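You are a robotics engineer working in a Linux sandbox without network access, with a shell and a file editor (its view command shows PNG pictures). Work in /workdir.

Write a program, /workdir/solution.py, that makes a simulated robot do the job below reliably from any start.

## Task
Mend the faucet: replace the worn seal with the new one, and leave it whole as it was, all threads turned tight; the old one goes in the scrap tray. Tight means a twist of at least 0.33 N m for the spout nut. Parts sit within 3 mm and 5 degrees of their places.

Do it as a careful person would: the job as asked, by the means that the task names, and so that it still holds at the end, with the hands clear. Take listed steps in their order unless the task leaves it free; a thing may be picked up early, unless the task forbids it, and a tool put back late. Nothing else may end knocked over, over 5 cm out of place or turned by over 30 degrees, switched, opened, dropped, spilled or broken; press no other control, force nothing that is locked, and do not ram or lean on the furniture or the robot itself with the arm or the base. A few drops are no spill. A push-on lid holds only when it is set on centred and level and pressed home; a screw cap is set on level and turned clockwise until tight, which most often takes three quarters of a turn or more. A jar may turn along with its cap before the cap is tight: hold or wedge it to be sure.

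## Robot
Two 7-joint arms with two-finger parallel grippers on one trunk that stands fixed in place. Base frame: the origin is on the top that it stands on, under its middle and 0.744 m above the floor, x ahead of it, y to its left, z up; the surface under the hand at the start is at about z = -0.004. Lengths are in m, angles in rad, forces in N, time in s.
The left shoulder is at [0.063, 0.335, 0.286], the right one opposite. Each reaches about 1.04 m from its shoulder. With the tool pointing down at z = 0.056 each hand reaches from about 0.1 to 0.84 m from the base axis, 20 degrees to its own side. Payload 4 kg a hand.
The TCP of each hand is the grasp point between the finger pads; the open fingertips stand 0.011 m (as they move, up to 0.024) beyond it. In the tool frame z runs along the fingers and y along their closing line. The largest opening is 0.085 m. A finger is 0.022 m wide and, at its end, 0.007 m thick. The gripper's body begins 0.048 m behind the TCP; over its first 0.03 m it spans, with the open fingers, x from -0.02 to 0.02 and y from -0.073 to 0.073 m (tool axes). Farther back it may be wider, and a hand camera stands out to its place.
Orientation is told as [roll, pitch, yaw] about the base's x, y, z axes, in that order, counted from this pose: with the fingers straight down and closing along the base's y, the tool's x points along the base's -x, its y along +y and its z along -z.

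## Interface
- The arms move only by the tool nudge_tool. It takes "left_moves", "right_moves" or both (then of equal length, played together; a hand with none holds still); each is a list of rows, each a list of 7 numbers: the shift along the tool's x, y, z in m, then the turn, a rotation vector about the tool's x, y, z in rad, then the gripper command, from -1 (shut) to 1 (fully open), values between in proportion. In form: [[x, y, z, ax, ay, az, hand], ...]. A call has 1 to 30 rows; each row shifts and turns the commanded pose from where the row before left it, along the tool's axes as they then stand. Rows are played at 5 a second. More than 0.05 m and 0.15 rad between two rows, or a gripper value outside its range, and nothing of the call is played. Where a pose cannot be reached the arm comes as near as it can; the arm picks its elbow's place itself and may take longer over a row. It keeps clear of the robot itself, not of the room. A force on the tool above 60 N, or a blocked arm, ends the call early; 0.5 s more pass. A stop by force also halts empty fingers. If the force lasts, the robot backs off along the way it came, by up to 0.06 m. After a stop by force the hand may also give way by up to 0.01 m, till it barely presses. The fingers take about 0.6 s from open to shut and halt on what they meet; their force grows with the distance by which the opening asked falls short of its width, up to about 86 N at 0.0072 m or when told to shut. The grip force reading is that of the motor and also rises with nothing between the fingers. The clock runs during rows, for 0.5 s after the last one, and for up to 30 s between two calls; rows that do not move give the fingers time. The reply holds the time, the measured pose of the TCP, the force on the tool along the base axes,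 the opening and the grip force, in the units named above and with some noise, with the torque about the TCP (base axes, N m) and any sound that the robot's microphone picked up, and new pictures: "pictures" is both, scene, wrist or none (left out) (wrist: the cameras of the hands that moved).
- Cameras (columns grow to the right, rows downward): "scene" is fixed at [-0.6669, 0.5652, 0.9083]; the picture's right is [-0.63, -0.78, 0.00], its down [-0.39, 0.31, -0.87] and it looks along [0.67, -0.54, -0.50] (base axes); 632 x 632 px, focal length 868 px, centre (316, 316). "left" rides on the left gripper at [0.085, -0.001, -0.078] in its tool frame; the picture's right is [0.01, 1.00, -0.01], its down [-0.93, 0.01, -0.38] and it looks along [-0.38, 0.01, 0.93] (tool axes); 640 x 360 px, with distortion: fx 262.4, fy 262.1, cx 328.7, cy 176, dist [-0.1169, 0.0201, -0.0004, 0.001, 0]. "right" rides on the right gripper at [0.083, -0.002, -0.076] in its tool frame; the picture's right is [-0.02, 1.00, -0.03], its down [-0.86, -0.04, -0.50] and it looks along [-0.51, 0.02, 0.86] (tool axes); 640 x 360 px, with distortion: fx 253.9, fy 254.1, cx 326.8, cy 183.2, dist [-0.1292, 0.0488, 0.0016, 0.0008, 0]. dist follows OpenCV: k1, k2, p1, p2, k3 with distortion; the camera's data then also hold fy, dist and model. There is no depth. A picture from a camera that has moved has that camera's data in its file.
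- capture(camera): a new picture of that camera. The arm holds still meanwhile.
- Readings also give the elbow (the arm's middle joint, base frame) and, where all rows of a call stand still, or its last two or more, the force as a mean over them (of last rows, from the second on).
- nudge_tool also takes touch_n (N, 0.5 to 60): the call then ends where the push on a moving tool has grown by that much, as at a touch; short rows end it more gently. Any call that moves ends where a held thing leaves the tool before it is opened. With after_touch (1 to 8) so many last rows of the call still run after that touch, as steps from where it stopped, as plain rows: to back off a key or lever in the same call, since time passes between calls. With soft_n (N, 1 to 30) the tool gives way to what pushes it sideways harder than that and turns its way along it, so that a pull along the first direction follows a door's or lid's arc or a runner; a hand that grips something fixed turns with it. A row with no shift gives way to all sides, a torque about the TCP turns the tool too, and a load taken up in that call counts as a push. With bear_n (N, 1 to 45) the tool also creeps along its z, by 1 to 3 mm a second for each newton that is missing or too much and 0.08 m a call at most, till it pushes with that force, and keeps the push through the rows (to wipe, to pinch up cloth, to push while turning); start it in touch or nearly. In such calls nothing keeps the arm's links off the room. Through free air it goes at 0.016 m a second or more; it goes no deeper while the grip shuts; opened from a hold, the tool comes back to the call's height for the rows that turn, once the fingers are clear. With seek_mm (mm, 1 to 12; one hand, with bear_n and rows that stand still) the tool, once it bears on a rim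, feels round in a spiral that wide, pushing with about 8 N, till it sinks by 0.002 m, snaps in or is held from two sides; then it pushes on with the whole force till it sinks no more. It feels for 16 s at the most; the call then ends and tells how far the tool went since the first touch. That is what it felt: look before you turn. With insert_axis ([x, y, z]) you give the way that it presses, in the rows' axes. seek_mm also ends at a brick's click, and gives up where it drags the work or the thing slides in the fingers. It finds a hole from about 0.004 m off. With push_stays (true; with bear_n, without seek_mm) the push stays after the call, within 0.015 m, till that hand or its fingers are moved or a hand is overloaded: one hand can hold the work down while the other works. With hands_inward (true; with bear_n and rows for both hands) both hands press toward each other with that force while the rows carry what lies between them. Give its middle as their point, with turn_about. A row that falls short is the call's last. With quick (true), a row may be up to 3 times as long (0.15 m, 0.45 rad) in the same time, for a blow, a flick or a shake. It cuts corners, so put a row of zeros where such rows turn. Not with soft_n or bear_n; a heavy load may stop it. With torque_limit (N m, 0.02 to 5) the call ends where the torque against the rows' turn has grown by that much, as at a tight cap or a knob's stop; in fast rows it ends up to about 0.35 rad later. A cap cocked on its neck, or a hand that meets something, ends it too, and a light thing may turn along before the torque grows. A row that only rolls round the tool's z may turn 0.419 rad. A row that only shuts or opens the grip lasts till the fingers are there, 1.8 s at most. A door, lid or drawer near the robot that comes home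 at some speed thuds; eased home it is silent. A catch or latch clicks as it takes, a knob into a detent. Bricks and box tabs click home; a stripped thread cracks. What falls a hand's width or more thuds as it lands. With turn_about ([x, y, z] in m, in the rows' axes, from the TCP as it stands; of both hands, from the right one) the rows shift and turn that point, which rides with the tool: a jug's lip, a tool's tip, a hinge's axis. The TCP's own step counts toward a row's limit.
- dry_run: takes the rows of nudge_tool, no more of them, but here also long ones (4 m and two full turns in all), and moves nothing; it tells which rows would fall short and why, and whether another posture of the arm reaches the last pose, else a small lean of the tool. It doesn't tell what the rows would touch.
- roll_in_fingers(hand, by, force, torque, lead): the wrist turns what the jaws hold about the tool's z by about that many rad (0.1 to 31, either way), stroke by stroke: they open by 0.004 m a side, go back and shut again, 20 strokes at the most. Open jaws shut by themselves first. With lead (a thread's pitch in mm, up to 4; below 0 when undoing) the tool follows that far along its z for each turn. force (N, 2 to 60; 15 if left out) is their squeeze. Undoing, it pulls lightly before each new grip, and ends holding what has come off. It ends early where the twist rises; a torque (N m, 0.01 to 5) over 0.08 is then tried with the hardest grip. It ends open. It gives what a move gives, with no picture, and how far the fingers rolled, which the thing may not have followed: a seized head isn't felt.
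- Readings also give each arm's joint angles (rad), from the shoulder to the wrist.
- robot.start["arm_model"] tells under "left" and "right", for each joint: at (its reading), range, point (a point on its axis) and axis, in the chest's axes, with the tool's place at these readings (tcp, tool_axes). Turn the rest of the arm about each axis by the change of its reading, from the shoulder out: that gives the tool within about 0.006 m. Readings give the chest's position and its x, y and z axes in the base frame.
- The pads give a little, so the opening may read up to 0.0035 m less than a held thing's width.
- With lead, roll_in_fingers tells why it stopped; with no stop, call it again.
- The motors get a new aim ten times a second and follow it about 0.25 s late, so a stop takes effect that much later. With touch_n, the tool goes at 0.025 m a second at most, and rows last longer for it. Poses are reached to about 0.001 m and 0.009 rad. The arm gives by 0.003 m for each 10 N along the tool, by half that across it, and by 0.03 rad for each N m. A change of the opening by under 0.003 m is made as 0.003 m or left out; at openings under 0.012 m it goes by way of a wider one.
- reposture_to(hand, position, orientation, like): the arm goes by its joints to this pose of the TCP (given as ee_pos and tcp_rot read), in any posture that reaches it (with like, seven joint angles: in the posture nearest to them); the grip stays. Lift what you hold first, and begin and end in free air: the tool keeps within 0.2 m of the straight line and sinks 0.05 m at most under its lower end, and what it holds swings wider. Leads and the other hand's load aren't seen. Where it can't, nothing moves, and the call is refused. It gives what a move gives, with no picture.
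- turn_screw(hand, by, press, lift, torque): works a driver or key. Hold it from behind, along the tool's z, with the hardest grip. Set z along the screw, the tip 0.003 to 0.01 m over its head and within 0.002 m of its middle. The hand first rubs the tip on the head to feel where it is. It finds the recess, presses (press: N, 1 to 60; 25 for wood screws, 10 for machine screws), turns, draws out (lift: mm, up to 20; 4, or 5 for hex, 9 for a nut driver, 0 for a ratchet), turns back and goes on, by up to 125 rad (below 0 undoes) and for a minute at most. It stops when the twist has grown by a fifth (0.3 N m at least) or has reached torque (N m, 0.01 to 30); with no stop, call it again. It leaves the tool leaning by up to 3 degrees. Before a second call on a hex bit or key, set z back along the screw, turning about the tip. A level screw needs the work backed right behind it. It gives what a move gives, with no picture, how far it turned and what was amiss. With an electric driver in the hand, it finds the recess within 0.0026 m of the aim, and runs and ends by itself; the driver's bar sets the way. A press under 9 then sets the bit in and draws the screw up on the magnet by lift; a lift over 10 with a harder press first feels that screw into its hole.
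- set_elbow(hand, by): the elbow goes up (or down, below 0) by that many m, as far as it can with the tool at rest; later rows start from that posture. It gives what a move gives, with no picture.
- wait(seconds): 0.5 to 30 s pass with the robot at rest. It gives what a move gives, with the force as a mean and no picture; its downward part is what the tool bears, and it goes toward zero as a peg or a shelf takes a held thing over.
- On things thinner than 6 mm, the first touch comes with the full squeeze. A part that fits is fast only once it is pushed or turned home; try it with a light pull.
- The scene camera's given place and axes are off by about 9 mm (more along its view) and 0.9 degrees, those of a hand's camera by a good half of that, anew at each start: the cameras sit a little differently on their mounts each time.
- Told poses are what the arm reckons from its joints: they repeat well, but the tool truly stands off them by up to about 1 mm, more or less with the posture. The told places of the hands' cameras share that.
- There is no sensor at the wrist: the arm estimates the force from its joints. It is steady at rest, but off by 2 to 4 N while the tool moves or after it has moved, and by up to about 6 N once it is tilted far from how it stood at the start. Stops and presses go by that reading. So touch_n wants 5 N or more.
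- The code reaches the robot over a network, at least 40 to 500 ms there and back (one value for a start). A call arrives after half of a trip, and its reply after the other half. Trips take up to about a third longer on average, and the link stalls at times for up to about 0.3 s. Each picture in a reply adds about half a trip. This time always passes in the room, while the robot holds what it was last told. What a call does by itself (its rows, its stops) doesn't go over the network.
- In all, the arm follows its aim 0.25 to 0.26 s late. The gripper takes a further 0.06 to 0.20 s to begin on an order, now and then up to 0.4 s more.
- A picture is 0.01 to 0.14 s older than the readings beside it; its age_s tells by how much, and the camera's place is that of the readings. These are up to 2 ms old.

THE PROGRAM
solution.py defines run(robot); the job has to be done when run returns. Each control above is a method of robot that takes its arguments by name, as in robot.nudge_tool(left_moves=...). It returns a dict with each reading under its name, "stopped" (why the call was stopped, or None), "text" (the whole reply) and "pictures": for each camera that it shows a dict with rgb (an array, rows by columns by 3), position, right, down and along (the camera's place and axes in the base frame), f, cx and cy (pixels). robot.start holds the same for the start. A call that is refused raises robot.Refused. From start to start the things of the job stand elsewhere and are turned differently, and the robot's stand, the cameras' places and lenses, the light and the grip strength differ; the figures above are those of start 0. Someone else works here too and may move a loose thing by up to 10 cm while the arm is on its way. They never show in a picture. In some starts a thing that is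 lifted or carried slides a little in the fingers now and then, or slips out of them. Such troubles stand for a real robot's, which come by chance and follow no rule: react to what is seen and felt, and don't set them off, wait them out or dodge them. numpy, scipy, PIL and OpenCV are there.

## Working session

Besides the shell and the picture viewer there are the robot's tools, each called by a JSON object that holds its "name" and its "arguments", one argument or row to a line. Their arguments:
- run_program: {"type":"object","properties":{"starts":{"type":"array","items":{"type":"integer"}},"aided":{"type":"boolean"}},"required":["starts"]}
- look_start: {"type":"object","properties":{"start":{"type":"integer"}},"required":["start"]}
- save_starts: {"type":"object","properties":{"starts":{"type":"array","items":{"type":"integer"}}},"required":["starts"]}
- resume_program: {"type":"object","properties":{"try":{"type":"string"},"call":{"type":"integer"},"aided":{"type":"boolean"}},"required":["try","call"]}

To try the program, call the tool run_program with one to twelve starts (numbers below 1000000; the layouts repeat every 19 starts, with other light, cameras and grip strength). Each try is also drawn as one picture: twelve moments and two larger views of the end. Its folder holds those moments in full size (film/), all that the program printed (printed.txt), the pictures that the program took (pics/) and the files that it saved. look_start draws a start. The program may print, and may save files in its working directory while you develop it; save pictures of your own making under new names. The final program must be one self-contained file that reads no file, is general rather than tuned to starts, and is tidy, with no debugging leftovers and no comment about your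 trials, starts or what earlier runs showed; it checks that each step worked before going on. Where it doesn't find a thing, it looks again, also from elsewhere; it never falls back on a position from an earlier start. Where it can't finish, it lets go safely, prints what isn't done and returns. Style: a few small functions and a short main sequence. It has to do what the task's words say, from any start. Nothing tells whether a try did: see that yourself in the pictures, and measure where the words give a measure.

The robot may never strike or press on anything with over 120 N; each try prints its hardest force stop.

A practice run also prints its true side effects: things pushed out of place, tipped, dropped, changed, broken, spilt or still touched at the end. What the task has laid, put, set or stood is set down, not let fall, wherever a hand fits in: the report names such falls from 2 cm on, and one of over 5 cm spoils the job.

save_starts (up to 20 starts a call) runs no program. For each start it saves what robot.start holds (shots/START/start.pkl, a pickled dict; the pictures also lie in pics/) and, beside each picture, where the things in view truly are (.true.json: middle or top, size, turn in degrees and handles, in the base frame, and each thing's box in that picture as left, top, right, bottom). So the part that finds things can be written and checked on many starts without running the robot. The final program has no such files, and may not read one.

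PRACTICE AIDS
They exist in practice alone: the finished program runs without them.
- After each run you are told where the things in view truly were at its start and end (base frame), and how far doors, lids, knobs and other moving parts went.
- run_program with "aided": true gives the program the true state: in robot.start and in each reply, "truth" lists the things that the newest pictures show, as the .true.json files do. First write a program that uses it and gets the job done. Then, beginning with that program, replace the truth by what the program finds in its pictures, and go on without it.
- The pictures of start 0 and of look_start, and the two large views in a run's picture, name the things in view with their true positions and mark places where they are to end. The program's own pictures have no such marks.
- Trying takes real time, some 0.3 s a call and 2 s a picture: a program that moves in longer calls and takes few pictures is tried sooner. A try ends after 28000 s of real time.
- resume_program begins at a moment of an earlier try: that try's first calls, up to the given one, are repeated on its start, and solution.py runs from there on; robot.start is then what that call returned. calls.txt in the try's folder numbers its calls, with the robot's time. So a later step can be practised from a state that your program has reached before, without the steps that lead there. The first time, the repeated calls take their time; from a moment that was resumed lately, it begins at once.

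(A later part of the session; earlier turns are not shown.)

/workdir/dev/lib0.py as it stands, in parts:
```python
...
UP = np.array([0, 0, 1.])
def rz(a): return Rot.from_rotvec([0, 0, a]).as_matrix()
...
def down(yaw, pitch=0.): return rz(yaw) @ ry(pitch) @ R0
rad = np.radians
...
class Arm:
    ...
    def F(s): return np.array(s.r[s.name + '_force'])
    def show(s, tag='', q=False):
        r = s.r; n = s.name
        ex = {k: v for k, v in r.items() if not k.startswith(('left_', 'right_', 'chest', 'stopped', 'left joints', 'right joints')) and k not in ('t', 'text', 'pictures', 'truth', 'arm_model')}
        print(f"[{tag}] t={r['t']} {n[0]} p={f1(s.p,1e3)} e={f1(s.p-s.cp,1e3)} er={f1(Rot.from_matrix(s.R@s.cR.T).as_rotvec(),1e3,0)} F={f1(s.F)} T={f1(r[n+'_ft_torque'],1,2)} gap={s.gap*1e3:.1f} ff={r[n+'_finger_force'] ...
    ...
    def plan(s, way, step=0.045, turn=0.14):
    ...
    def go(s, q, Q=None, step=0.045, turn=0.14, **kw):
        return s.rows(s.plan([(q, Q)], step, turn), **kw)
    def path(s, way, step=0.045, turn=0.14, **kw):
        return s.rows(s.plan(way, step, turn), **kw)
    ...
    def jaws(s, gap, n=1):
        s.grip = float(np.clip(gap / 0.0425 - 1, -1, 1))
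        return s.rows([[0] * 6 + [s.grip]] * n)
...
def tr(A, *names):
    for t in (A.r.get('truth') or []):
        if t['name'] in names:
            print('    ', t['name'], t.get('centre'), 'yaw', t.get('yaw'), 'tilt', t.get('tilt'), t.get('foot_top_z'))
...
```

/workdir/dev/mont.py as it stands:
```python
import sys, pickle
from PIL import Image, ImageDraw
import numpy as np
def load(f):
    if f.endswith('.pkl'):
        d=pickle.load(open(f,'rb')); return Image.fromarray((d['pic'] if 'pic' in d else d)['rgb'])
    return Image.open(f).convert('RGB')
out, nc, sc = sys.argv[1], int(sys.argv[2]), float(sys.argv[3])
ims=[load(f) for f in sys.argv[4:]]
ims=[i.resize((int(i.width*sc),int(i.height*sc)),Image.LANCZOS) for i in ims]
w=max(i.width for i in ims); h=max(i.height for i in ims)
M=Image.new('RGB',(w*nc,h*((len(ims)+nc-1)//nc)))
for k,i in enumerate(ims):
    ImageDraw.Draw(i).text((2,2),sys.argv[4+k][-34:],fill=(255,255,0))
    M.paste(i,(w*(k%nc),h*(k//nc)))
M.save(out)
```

```bash
cd /workdir
cat > dev/e12.py <<'EOF'
def run(robot):
    sh = {}
    L, Rr = Arm(robot, 'left', sh), Arm(robot, 'right', sh)
    c = np.array([0.3706, 0.010, 0]); z0 = -0.0043
    L.grip = -1
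    L.cp = np.array([0.3706, 0.010, 0.1609])
    for i in range(6):
        L.go(L.cp - UP * 0.002); L.show('press')
        if L.F[2] > 50 or 'heard' in L.r: break
    tr(L, 'trim dome')
    L.go(L.p); L.show('relax')
    L.go(L.cp + UP * 0.003); L.show('tug')
    L.go(L.p); L.jaws(0.06); tr(L, 'trim dome'); L.go(c + UP * 0.26)
    def dry(A, way):
        return robot.dry_run(**{A.name + '_moves': [list(map(float, x)) for x in A.plan(way, 1, 0.5)]})['text'][:200]
    y = rad(72)
    for r_, lean in ((0.135, 0), (0.135, 20), (0.135, 35)):
        Q = down(y + np.pi, rad(-lean)); g = c + rz(y) @ [r_, 0, 0.135] - Q[:, 2] * 0.012
        L.jaws(0.035)
        if lean == 0: L.go(g + UP * 0.1, down(rad(140)))
        L.path([(g + UP * 0.1, Q), (g, Q)]); L.show('hold', 1)
        print(r_, lean)
        for yaw in (72, 132, 162, 192, 12, -18, -48):
            print('   ', yaw, dry(Rr, [(c + [0, -0.1, 0.26], down(rad(72))), (c + [0, -0.1, 0.26], down(rad(yaw))), (c + UP * 0.26, None), (c + UP * 0.157, None)]))
EOF
cat dev/lib0.py dev/e12.py > solution.py; python3 -c "
from PIL import Image
M=Image.new('RGB',(1800,450))
for k,(i,b) in enumerate(((1,(200,0,400,200)),(7,(100,0,400,300)),(8,(220,0,480,260)),(12,(270,30,530,290)))):
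    M.paste(Image.open(f'shots/{i}/pics/000_scene.png').crop(b).resize((450,450),Image.LANCZOS),(450*k,0))
M.save('v/a.png')"
```

```text
(no output)
```

{"name": "resume_program", "arguments": {
  "try": "012_start0",
  "call": 365,
  "aided": true
}}

```text
start 0: the program ran to its end; ended at 729 s after 35 calls; force stops 0; side effects: the hand isn't clear of faucet spout; picture: runs/013_start0/film.png
truly, at the start (base frame, m): new seal middle [0.112, -0.19, 0.001], turned 76.0 degrees; spout middle [0.378, 0.083, 0.109], turned 85.0 degrees; slip ring middle [0.371, 0.01, 0.13], turned -80.0 degrees; spout nut middle [0.371, 0.01, 0.142], turned -80.0 degrees; trim dome middle [0.371, 0.01, 0.159], turned -80.0 degrees; faucet lever middle [0.404, 0.016, 0.191], turned -80.0 degrees; worn seal middle [0.371, 0.01, 0.065], turned -80.0 degrees; scrap tray top [0.465, -0.177, -0.001], turned -86.0 degrees; leaflet middle [0.67, -0.024, 0.135], turned -77.0 degrees
truly, at the end (base frame, m): new seal middle [0.37, 0.01, 0.065], turned -20.0 degrees; spout middle [0.393, 0.081, 0.109], turned 72.0 degrees; slip ring middle [0.371, 0.01, 0.13], turned 78.0 degrees; spout nut middle [0.371, 0.01, 0.142], turned -51.0 degrees; trim dome middle [0.371, 0.01, 0.159], turned -87.0 degrees; faucet lever middle [0.423, 0.265, 0.006], turned -82.0 degrees; worn seal middle [0.464, -0.177, 0.004], turned -90.0 degrees; scrap tray top [0.462, -0.177, -0.001], turned -86.0 degrees; yellow triangle tile middle [0.256, 0.309, 0.002], turned 90.0 degrees; leaflet middle [0.67, -0.024, 0.135], turned -77.0 degrees; white diamond tile middle [0.256, 0.423, 0.002], turned -106.0 degrees; scrap tray middle [0.462, -0.177, 0.008], turned -86.0 degrees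; white diamond tile middle [0.143, 0.433, 0.002], turned -55.0 degrees; book winter cooking middle [0.632, -0.457, 0.096], turned -100.0 degrees; black liner tile middle [0.241, 0.52, 0.002], turned 22.0 degrees
.00 0.13 -0.14] gap=49.3 ff=83   {'heard': 'snap'}
     trim dome [0.371, 0.01, 0.159] yaw -87.0 tilt 0 [0.15, 0.168]
[relax] t=710.8 l p=[369.5 9.9 173.8] e=[0.1 0.1 0.0] er=[2 5 0] F=[-1.5 -0.5 -0.1] T=[-0.14 -0.21 -0.16] gap=49.3 ff=83   
[tug] t=711.5 l p=[369.5 9.9 173.8] e=[0.1 0.1 -3.0] er=[2 5 0] F=[-0.5 -1.9 -8.2] T=[-0.13 -0.32 -0.10] gap=49.3 ff=82   
     trim dome [0.371, 0.01, 0.159] yaw -87.0 tilt 0 [0.15, 0.168]
[hold] t=723.0 l p=[412.1 138.7 146.5] e=[-0.2 0.3 -0.5] er=[-1 7 -0] F=[-0.7 2.3 1.5] T=[-0.47 -0.20 -0.07] gap=34.8 ff=0 [0.50 0.42 0.02 1.90 -0.02 0.83 -1.74]  
0.135 0
    72 every row is in reach
    132 every row is in reach
    162 every row is in reach
    192 every row is in reach
    12 every row is in reach
    -18 right hand would fall short: row 9, 10 (row 9: joint 6, 7 at its end (1 is at the shoulder); short by 0.051 m and 0.0 rad; another posture of the arm reaches the last pose)
    -48 right hand would fall short: row 9, 10, 11 (row 9: joint 6, 7 at its end (1 is at the shoulder); short by 0.001 m and 0.349 rad; another posture of the arm reaches the last pose)
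[hold] t=725.8 l p=[413.4 142.7 146.3] e=[-0.2 0.4 0.0] er=[1 10 -3] F=[-0.3 1.2 2.1] T=[-0.16 -0.09 -0.19] gap=34.8 ff=0 [0.13 0.46 -0.12 1.93 -0.40 0.84 -1.21]  
0.135 20
    72 every row is in reach
    132 every row is in reach
    162 every row is in reach
    192 every row is in reach
    12 every row is in reach
    -18 right hand would fall short: row 9, 10 (row 9: joint 6, 7 at its end (1 is at the shoulder); short by 0.051 m and 0.0 rad; another posture of the arm reaches the last pose)
    -48 right hand would fall short: row 9, 10, 11 (row 9: joint 6, 7 at its end (1 is at the shoulder); short by 0.001 m and 0.349 rad; another posture of the arm reaches the last pose)
[hold] t=728.6 l p=[414.9 144.9 144.4] e=[0.5 -0.0 -0.4] er=[-5 8 -0] F=[-2.8 0.4 0.8] T=[-0.18 -0.41 -0.04] gap=34.8 ff=0 [-0.09 0.56 -0.18 1.93 -0.64 0.94 -0.87]  
0.135 35
    72 every row is in reach
    132 every row is in reach
    162 every row is in reach
    192 every row is in reach
    12 every row is in reach
    -18 right hand would fall short: row 9, 10 (row 9: joint 6, 7 at its end (1 is at the shoulder); short by 0.051 m and 0.0 rad; another posture of the arm reaches the last pose)
    -48 right hand would fall short: row 9, 10, 11 (row 9: joint 6, 7 at its end (1 is at the shoulder); short by 0.001 m and 0.349 rad; another posture of the arm reaches the last pose)
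```

View /workdir/v/a.png

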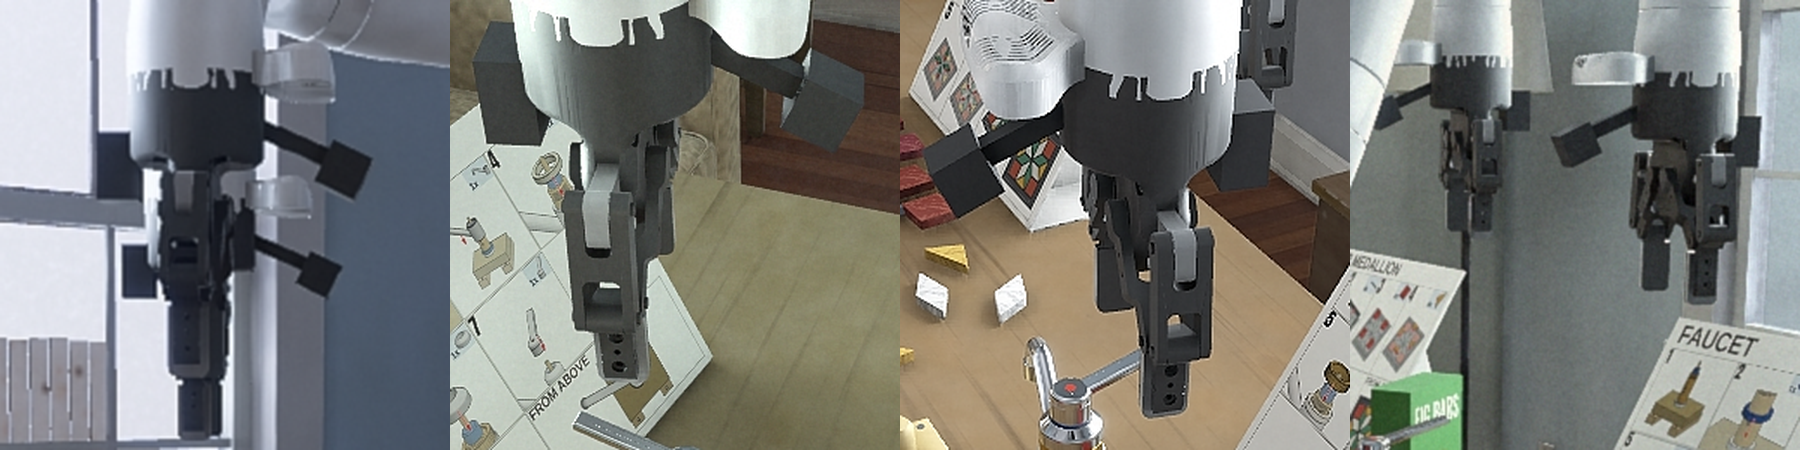

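{"name": "save_starts", "arguments": {
  "starts": [19,38,20,39,23,25,29,35,31,26]
}}

```text
shots/19: start.pkl, pics/000_scene.true.json, pics/000_right.true.json, pics/000_left.true.json
shots/38: start.pkl, pics/000_scene.true.json, pics/000_right.true.json, pics/000_left.true.json
shots/20: start.pkl, pics/000_scene.true.json, pics/000_right.true.json, pics/000_left.true.json
shots/39: start.pkl, pics/000_scene.true.json, pics/000_right.true.json, pics/000_left.true.json
shots/23: start.pkl, pics/000_scene.true.json, pics/000_right.true.json, pics/000_left.true.json
shots/25: start.pkl, pics/000_scene.true.json, pics/000_right.true.json, pics/000_left.true.json
shots/29: start.pkl, pics/000_scene.true.json, pics/000_right.true.json, pics/000_left.true.json
shots/35: start.pkl, pics/000_scene.true.json, pics/000_right.true.json, pics/000_left.true.json
shots/31: start.pkl, pics/000_scene.true.json, pics/000_right.true.json, pics/000_left.true.json
shots/26: start.pkl, pics/000_scene.true.json, pics/000_right.true.json, pics/000_left.true.json
```

```bash
cd /workdir
python3 -c "
import json,pickle,numpy as np,os
std=('new seal','spout','slip ring','spout nut','trim dome','faucet lever','worn seal','scrap tray','leaflet')
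for i in sorted(map(int,os.listdir('shots')),key=lambda i:(i%19,i)):
    T={}
    for c in ('scene','left','right'):
        for t in json.load(open(f'shots/{i}/pics/000_{c}.true.json'))['things']: T[t['name']]=t
    c=np.array(T['spout nut']['centre'])
    s=f'{i%19} {i} '
    if i%19 in (0,1,4,6,10,16,12,7):
      for n in ('new seal','spout nut','scrap tray','leaflet'):
        t=T.get(n)
        if t: s+=f\"{n[:5]} {t.get('centre',t.get('top'))} {t['yaw']:.0f}|\"
    for n,t in T.items():
        if n not in std: s+=f\" {n[:8]} d={np.linalg.norm((t['centre']-c)[:2]):.2f} {t['size']}\"
    print(s.replace(', ',','))
"; python3 dev/mont.py v/c.png 4 0.7 runs/002_start0/pics/000_scene.png runs/003_start0/pics/000_scene.png shots/{19,38}/pics/000_scene.png
```

```text
0 0 new s [0.112,-0.19,0.001] 76|spout [0.371,0.01,0.142] -80|scrap [0.465,-0.177,-0.001] -86|leafl [0.67,-0.024,0.135] -77|
0 19 new s [0.112,-0.19,0.001] 76|spout [0.371,0.01,0.142] -80|scrap [0.465,-0.177,0.008] -86|leafl [0.67,-0.024,0.135] -77|
0 38 new s [0.112,-0.19,0.001] 76|spout [0.371,0.01,0.142] -80|scrap [0.465,-0.177,0.008] -86|leafl [0.67,-0.024,0.135] -77| book win d=0.53 [0.034,0.15,0.2]
1 1 new s [0.441,0.056,0.001] -137|spout [0.315,0.11,0.136] -57|scrap [0.241,-0.111,0.009] -146|leafl [0.49,-0.11,0.135] -131|
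1 20 new s [0.441,0.056,0.001] -137|spout [0.315,0.11,0.136] -57|scrap [0.241,-0.111,0.009] -146|leafl [0.49,-0.11,0.135] -131|
1 39 new s [0.441,0.056,0.001] -137|spout [0.315,0.11,0.136] -57|scrap [0.241,-0.111,0.0] -146|leafl [0.49,-0.11,0.135] -131|
2 2 
3 3 
4 4 spout [0.266,-0.163,0.128] -99|scrap [0.264,-0.306,-0.004] 88|leafl [0.521,-0.244,0.118] -105| jar of o d=0.40 [0.044,0.044,0.097] book win d=0.50 [0.034,0.15,0.2]
4 23 new s [0.005,-0.085,-0.003] 62|spout [0.266,-0.163,0.128] -99|scrap [0.264,-0.306,-0.004] 88|leafl [0.521,-0.244,0.118] -105| jar of o d=0.40 [0.044,0.044,0.097]
5 5  box of w d=0.37 [0.13,0.05,0.19]
6 6 new s [0.2,-0.573,-0.003] -34|spout [0.294,-0.115,0.14] -43|scrap [0.156,-0.144,-0.004] -105|leafl [0.526,-0.219,0.129] -90| cream cl d=0.20 [0.08,0.047,0.215] joist ha d=0.43 [0.096,0.05,0.1]
6 25 new s [0.2,-0.573,-0.003] -34|spout [0.294,-0.115,0.14] -43|scrap [0.156,-0.144,-0.004] -105|leafl [0.526,-0.219,0.129] -90| cream cl d=0.19 [0.08,0.047,0.215] jar of o d=0.31 [0.044,0.044,0.097]
7 7 new s [0.093,0.008,0.003] -12|spout [0.351,-0.001,0.144] 15|scrap [0.184,-0.038,0.003] 85|leafl [0.552,-0.168,0.137] -114|
7 26 new s [0.093,0.008,0.003] -12|spout [0.351,-0.001,0.144] 15|scrap [0.184,-0.038,0.003] 85|leafl [0.552,-0.168,0.137] -114| box of f d=0.40 [0.13,0.05,0.19]
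8 8 
9 9  book win d=0.32 [0.034,0.15,0.2] jar of o d=0.41 [0.044,0.044,0.097] laundry  d=0.56 [0.165,0.092,0.286]
10 10 new s [0.227,-0.056,0.003] 86|spout [0.53,-0.081,0.137] 170|scrap [0.376,0.137,0.01] -23|leafl [0.47,-0.308,0.131] 169|
10 29 new s [0.227,-0.056,0.003] 86|spout [0.53,-0.081,0.137] 170|scrap [0.376,0.137,0.01] -23|leafl [0.47,-0.308,0.131] 169|
11 11  jar of o d=0.50 [0.044,0.044,0.097]
12 12 new s [0.232,-0.209,-0.003] -138|spout [0.28,0.221,0.128] -76|scrap [0.418,0.056,0.005] -85|leafl [0.613,0.068,0.133] -74| box of f d=0.29 [0.13,0.05,0.19]
12 31 new s [0.231,-0.209,-0.003] -138|spout [0.28,0.221,0.128] -76|scrap [0.418,0.056,0.005] -85|leafl [0.613,0.068,0.133] -74| box of f d=0.29 [0.13,0.05,0.19]
13 13  box of w d=0.32 [0.13,0.05,0.19]
14 14  cream cl d=0.50 [0.08,0.047,0.215]
15 15  can of p d=0.43 [0.074,0.074,0.11]
16 16 new s [0.683,0.169,0.005] 17|spout [0.519,-0.059,0.144] 176|scrap [0.301,-0.136,0.013] 173|leafl [0.403,-0.334,0.125] 173| can of i d=0.20 [0.074,0.074,0.11]
16 35 new s [0.683,0.169,0.005] 17|spout [0.519,-0.059,0.144] 176|scrap [0.301,-0.136,0.013] 173|leafl [0.403,-0.334,0.125] 173| can of i d=0.20 [0.074,0.074,0.11]
17 17 
18 18  yellow t d=0.31 [0.06,0.031,0.013]
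```

View /workdir/v/c.png

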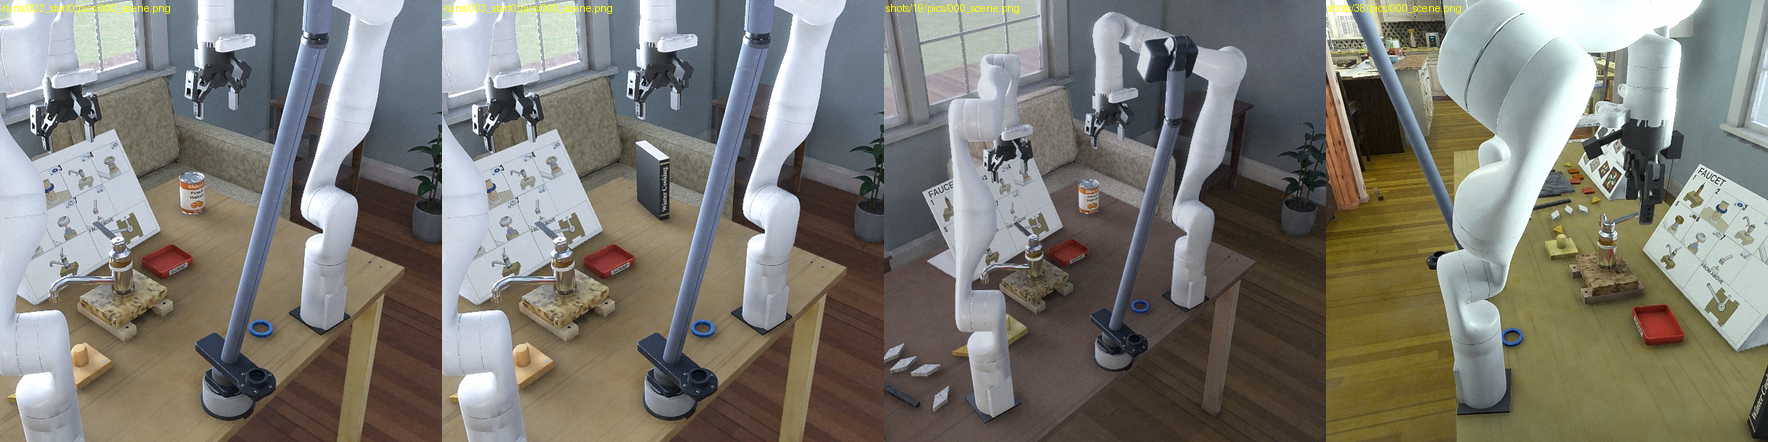

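```bash
cd /workdir && ls && cat dev/lib0.py && ls dev runs shots
```

```text
dev
pics
runs
shots
solution.py
start0
v
import numpy as np, cv2, pickle, time
from scipy.spatial.transform import Rotation as Rot
np.set_printoptions(precision=4, suppress=True, linewidth=200)
R0 = np.diag([-1., 1., -1.])
UP = np.array([0, 0, 1.])
def rz(a): return Rot.from_rotvec([0, 0, a]).as_matrix()
def ry(a): return Rot.from_rotvec([0, a, 0]).as_matrix()
def rx(a): return Rot.from_rotvec([a, 0, 0]).as_matrix()
def down(yaw, pitch=0.): return rz(yaw) @ ry(pitch) @ R0
rad = np.radians
def f1(v, k=1, n=1): return '[' + ' '.join(f'{x*k:.{n}f}' for x in v) + ']'

class Arm:
    def __init__(s, robot, name, shared):
        s.robot, s.name, s.sh = robot, name, shared
        shared.setdefault('r', robot.start)
        ff = robot.start[name+'_finger_force']
        s.grip = 1.0 if s.gap > 0.083 else (-1.0 if ff > 70 else (s.gap - (0.003 if ff > 10 else 0))/0.0425-1)
        s.sync()
    def sync(s): s.cp, s.cR = s.p, s.R
    @property
    def r(s): return s.sh['r']
    @property
    def p(s): return np.array(s.r[s.name + '_ee_pos'])
    @property
    def R(s): return Rot.from_euler('xyz', s.r[s.name + '_tcp_rot']).as_matrix() @ R0
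    @property
    def gap(s): return s.r[s.name + '_finger_gap']
    @property
    def q(s): return np.array(s.r[s.name + '_joint angles'])
    @property
    def F(s): return np.array(s.r[s.name + '_force'])
    def show(s, tag='', q=False):
        r = s.r; n = s.name
        ex = {k: v for k, v in r.items() if not k.startswith(('left_', 'right_', 'chest', 'stopped', 'left joints', 'right joints')) and k not in ('t', 'text', 'pictures', 'truth', 'arm_model')}
        print(f"[{tag}] t={r['t']} {n[0]} p={f1(s.p,1e3)} e={f1(s.p-s.cp,1e3)} er={f1(Rot.from_matrix(s.R@s.cR.T).as_rotvec(),1e3,0)} F={f1(s.F)} T={f1(r[n+'_ft_torque'],1,2)} gap={s.gap*1e3:.1f} ff={r[n+'_finger_force']:.0f}", f1(s.q,1,2) if q else '', (r['stopped'] or '')[:70], ex or '')
    def rows(s, rows, **kw):
        for i in range(0, len(rows), 30):
            s.sh['r'] = s.robot.nudge_tool(**{s.name + '_moves': [list(map(float, x)) for x in rows[i:i + 30]]}, **kw)
            for x in rows[i:i + 30]:
                s.cp = s.cp + s.cR @ np.array(x[:3]); s.cR = s.cR @ Rot.from_rotvec(x[3:6]).as_matrix()
            if s.r['stopped']: s.sync(); break
        return s.r
    def plan(s, way, step=0.045, turn=0.14):
        p, R = s.cp, s.cR
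        rows = []
        for q, Q in way:
            Q = R if Q is None else Q
            q = np.array(q, float)
            w = Rot.from_matrix(R.T @ Q).as_rotvec()
            n = max(1, int(np.ceil(max(np.linalg.norm(q - p) / step, np.linalg.norm(w) / turn))))
            d = (q - p) / n
            for i in range(n):
                rows.append([*(R.T @ d), *(w / n), s.grip])
                R = R @ Rot.from_rotvec(w / n).as_matrix()
            p = q
        return rows
    def go(s, q, Q=None, step=0.045, turn=0.14, **kw):
        return s.rows(s.plan([(q, Q)], step, turn), **kw)
    def path(s, way, step=0.045, turn=0.14, **kw):
        return s.rows(s.plan(way, step, turn), **kw)
    def spin(s, a, dz=0, per=0.4, **kw):
        n = int(np.ceil(abs(a) / per))
        return s.rows([[0, 0, dz / n, 0, 0, a / n, s.grip]] * n, **kw)
    def jaws(s, gap, n=1):
        s.grip = float(np.clip(gap / 0.0425 - 1, -1, 1))
        return s.rows([[0] * 6 + [s.grip]] * n)
    def call(s, f, **kw):
        s.sh['r'] = getattr(s.robot, f)(**kw)
        return s.r
    def repost(s, p, R, like=None):
        kw = {} if like is None else dict(like=[float(x) for x in like])
        s.call('reposture_to', hand=s.name, position=[float(x) for x in p], orientation=[float(x) for x in Rot.from_matrix(R @ R0).as_euler('xyz')], **kw)
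        s.cp, s.cR = np.array(p, float), R
    def pic(s, tag=None, cam=None):
        r = s.robot.capture(camera=cam or s.name)
        pic = r['pictures'][cam or s.name]
        if tag:
            pickle.dump(dict(pic=pic, p=s.p, R=s.R, truth=r.get('truth'), gap=s.gap), open(f'{tag}.pkl', 'wb'))
        return pic
def truth(r): return {t['name']: t for t in (r.get('truth') or [])}
def tip(gap):
    s = -0.094 + gap / 2 / 0.05715
    return 0.011 + 0.05715 * (np.sqrt(1 - s * s) - 0.759)
def tr(A, *names):
    for t in (A.r.get('truth') or []):
        if t['name'] in names:
            print('    ', t['name'], t.get('centre'), 'yaw', t.get('yaw'), 'tilt', t.get('tilt'), t.get('foot_top_z'))
def mount(A):
    pic = A.pic()
    return A.R.T @ (pic['position'] - A.p), A.R.T @ pic['along']
def put(L, xy, h, Q, gap):
    L.path([([*L.p[:2], 0.26], None), ([*xy, 0.26], Q), ([*xy, h + 0.008], Q)])
    L.go([*xy, h - 0.006], Q, step=0.002, touch_n=6); L.show('touch')
    L.jaws(gap)
    L.go([*xy, 0.12], Q)
dev:
e1.py
e10.py
e11.py
e12.py
e2.py
e3.py
e4.py
e5.py
e6.py
e7.py
e8.py
e9.py
lib0.py
mont.py
pr.sh

runs:
002_start0
003_start0
004_start0
005_start0
006_start0
007_start0
008_start0
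009_start0
010_start0
011_start0
012_start0
013_start0

shots:
0
1
10
11
12
13
14
15
16
17
18
19
2
20
23
25
26
29
3
31
35
38
39
4
5
6
7
8
9
```

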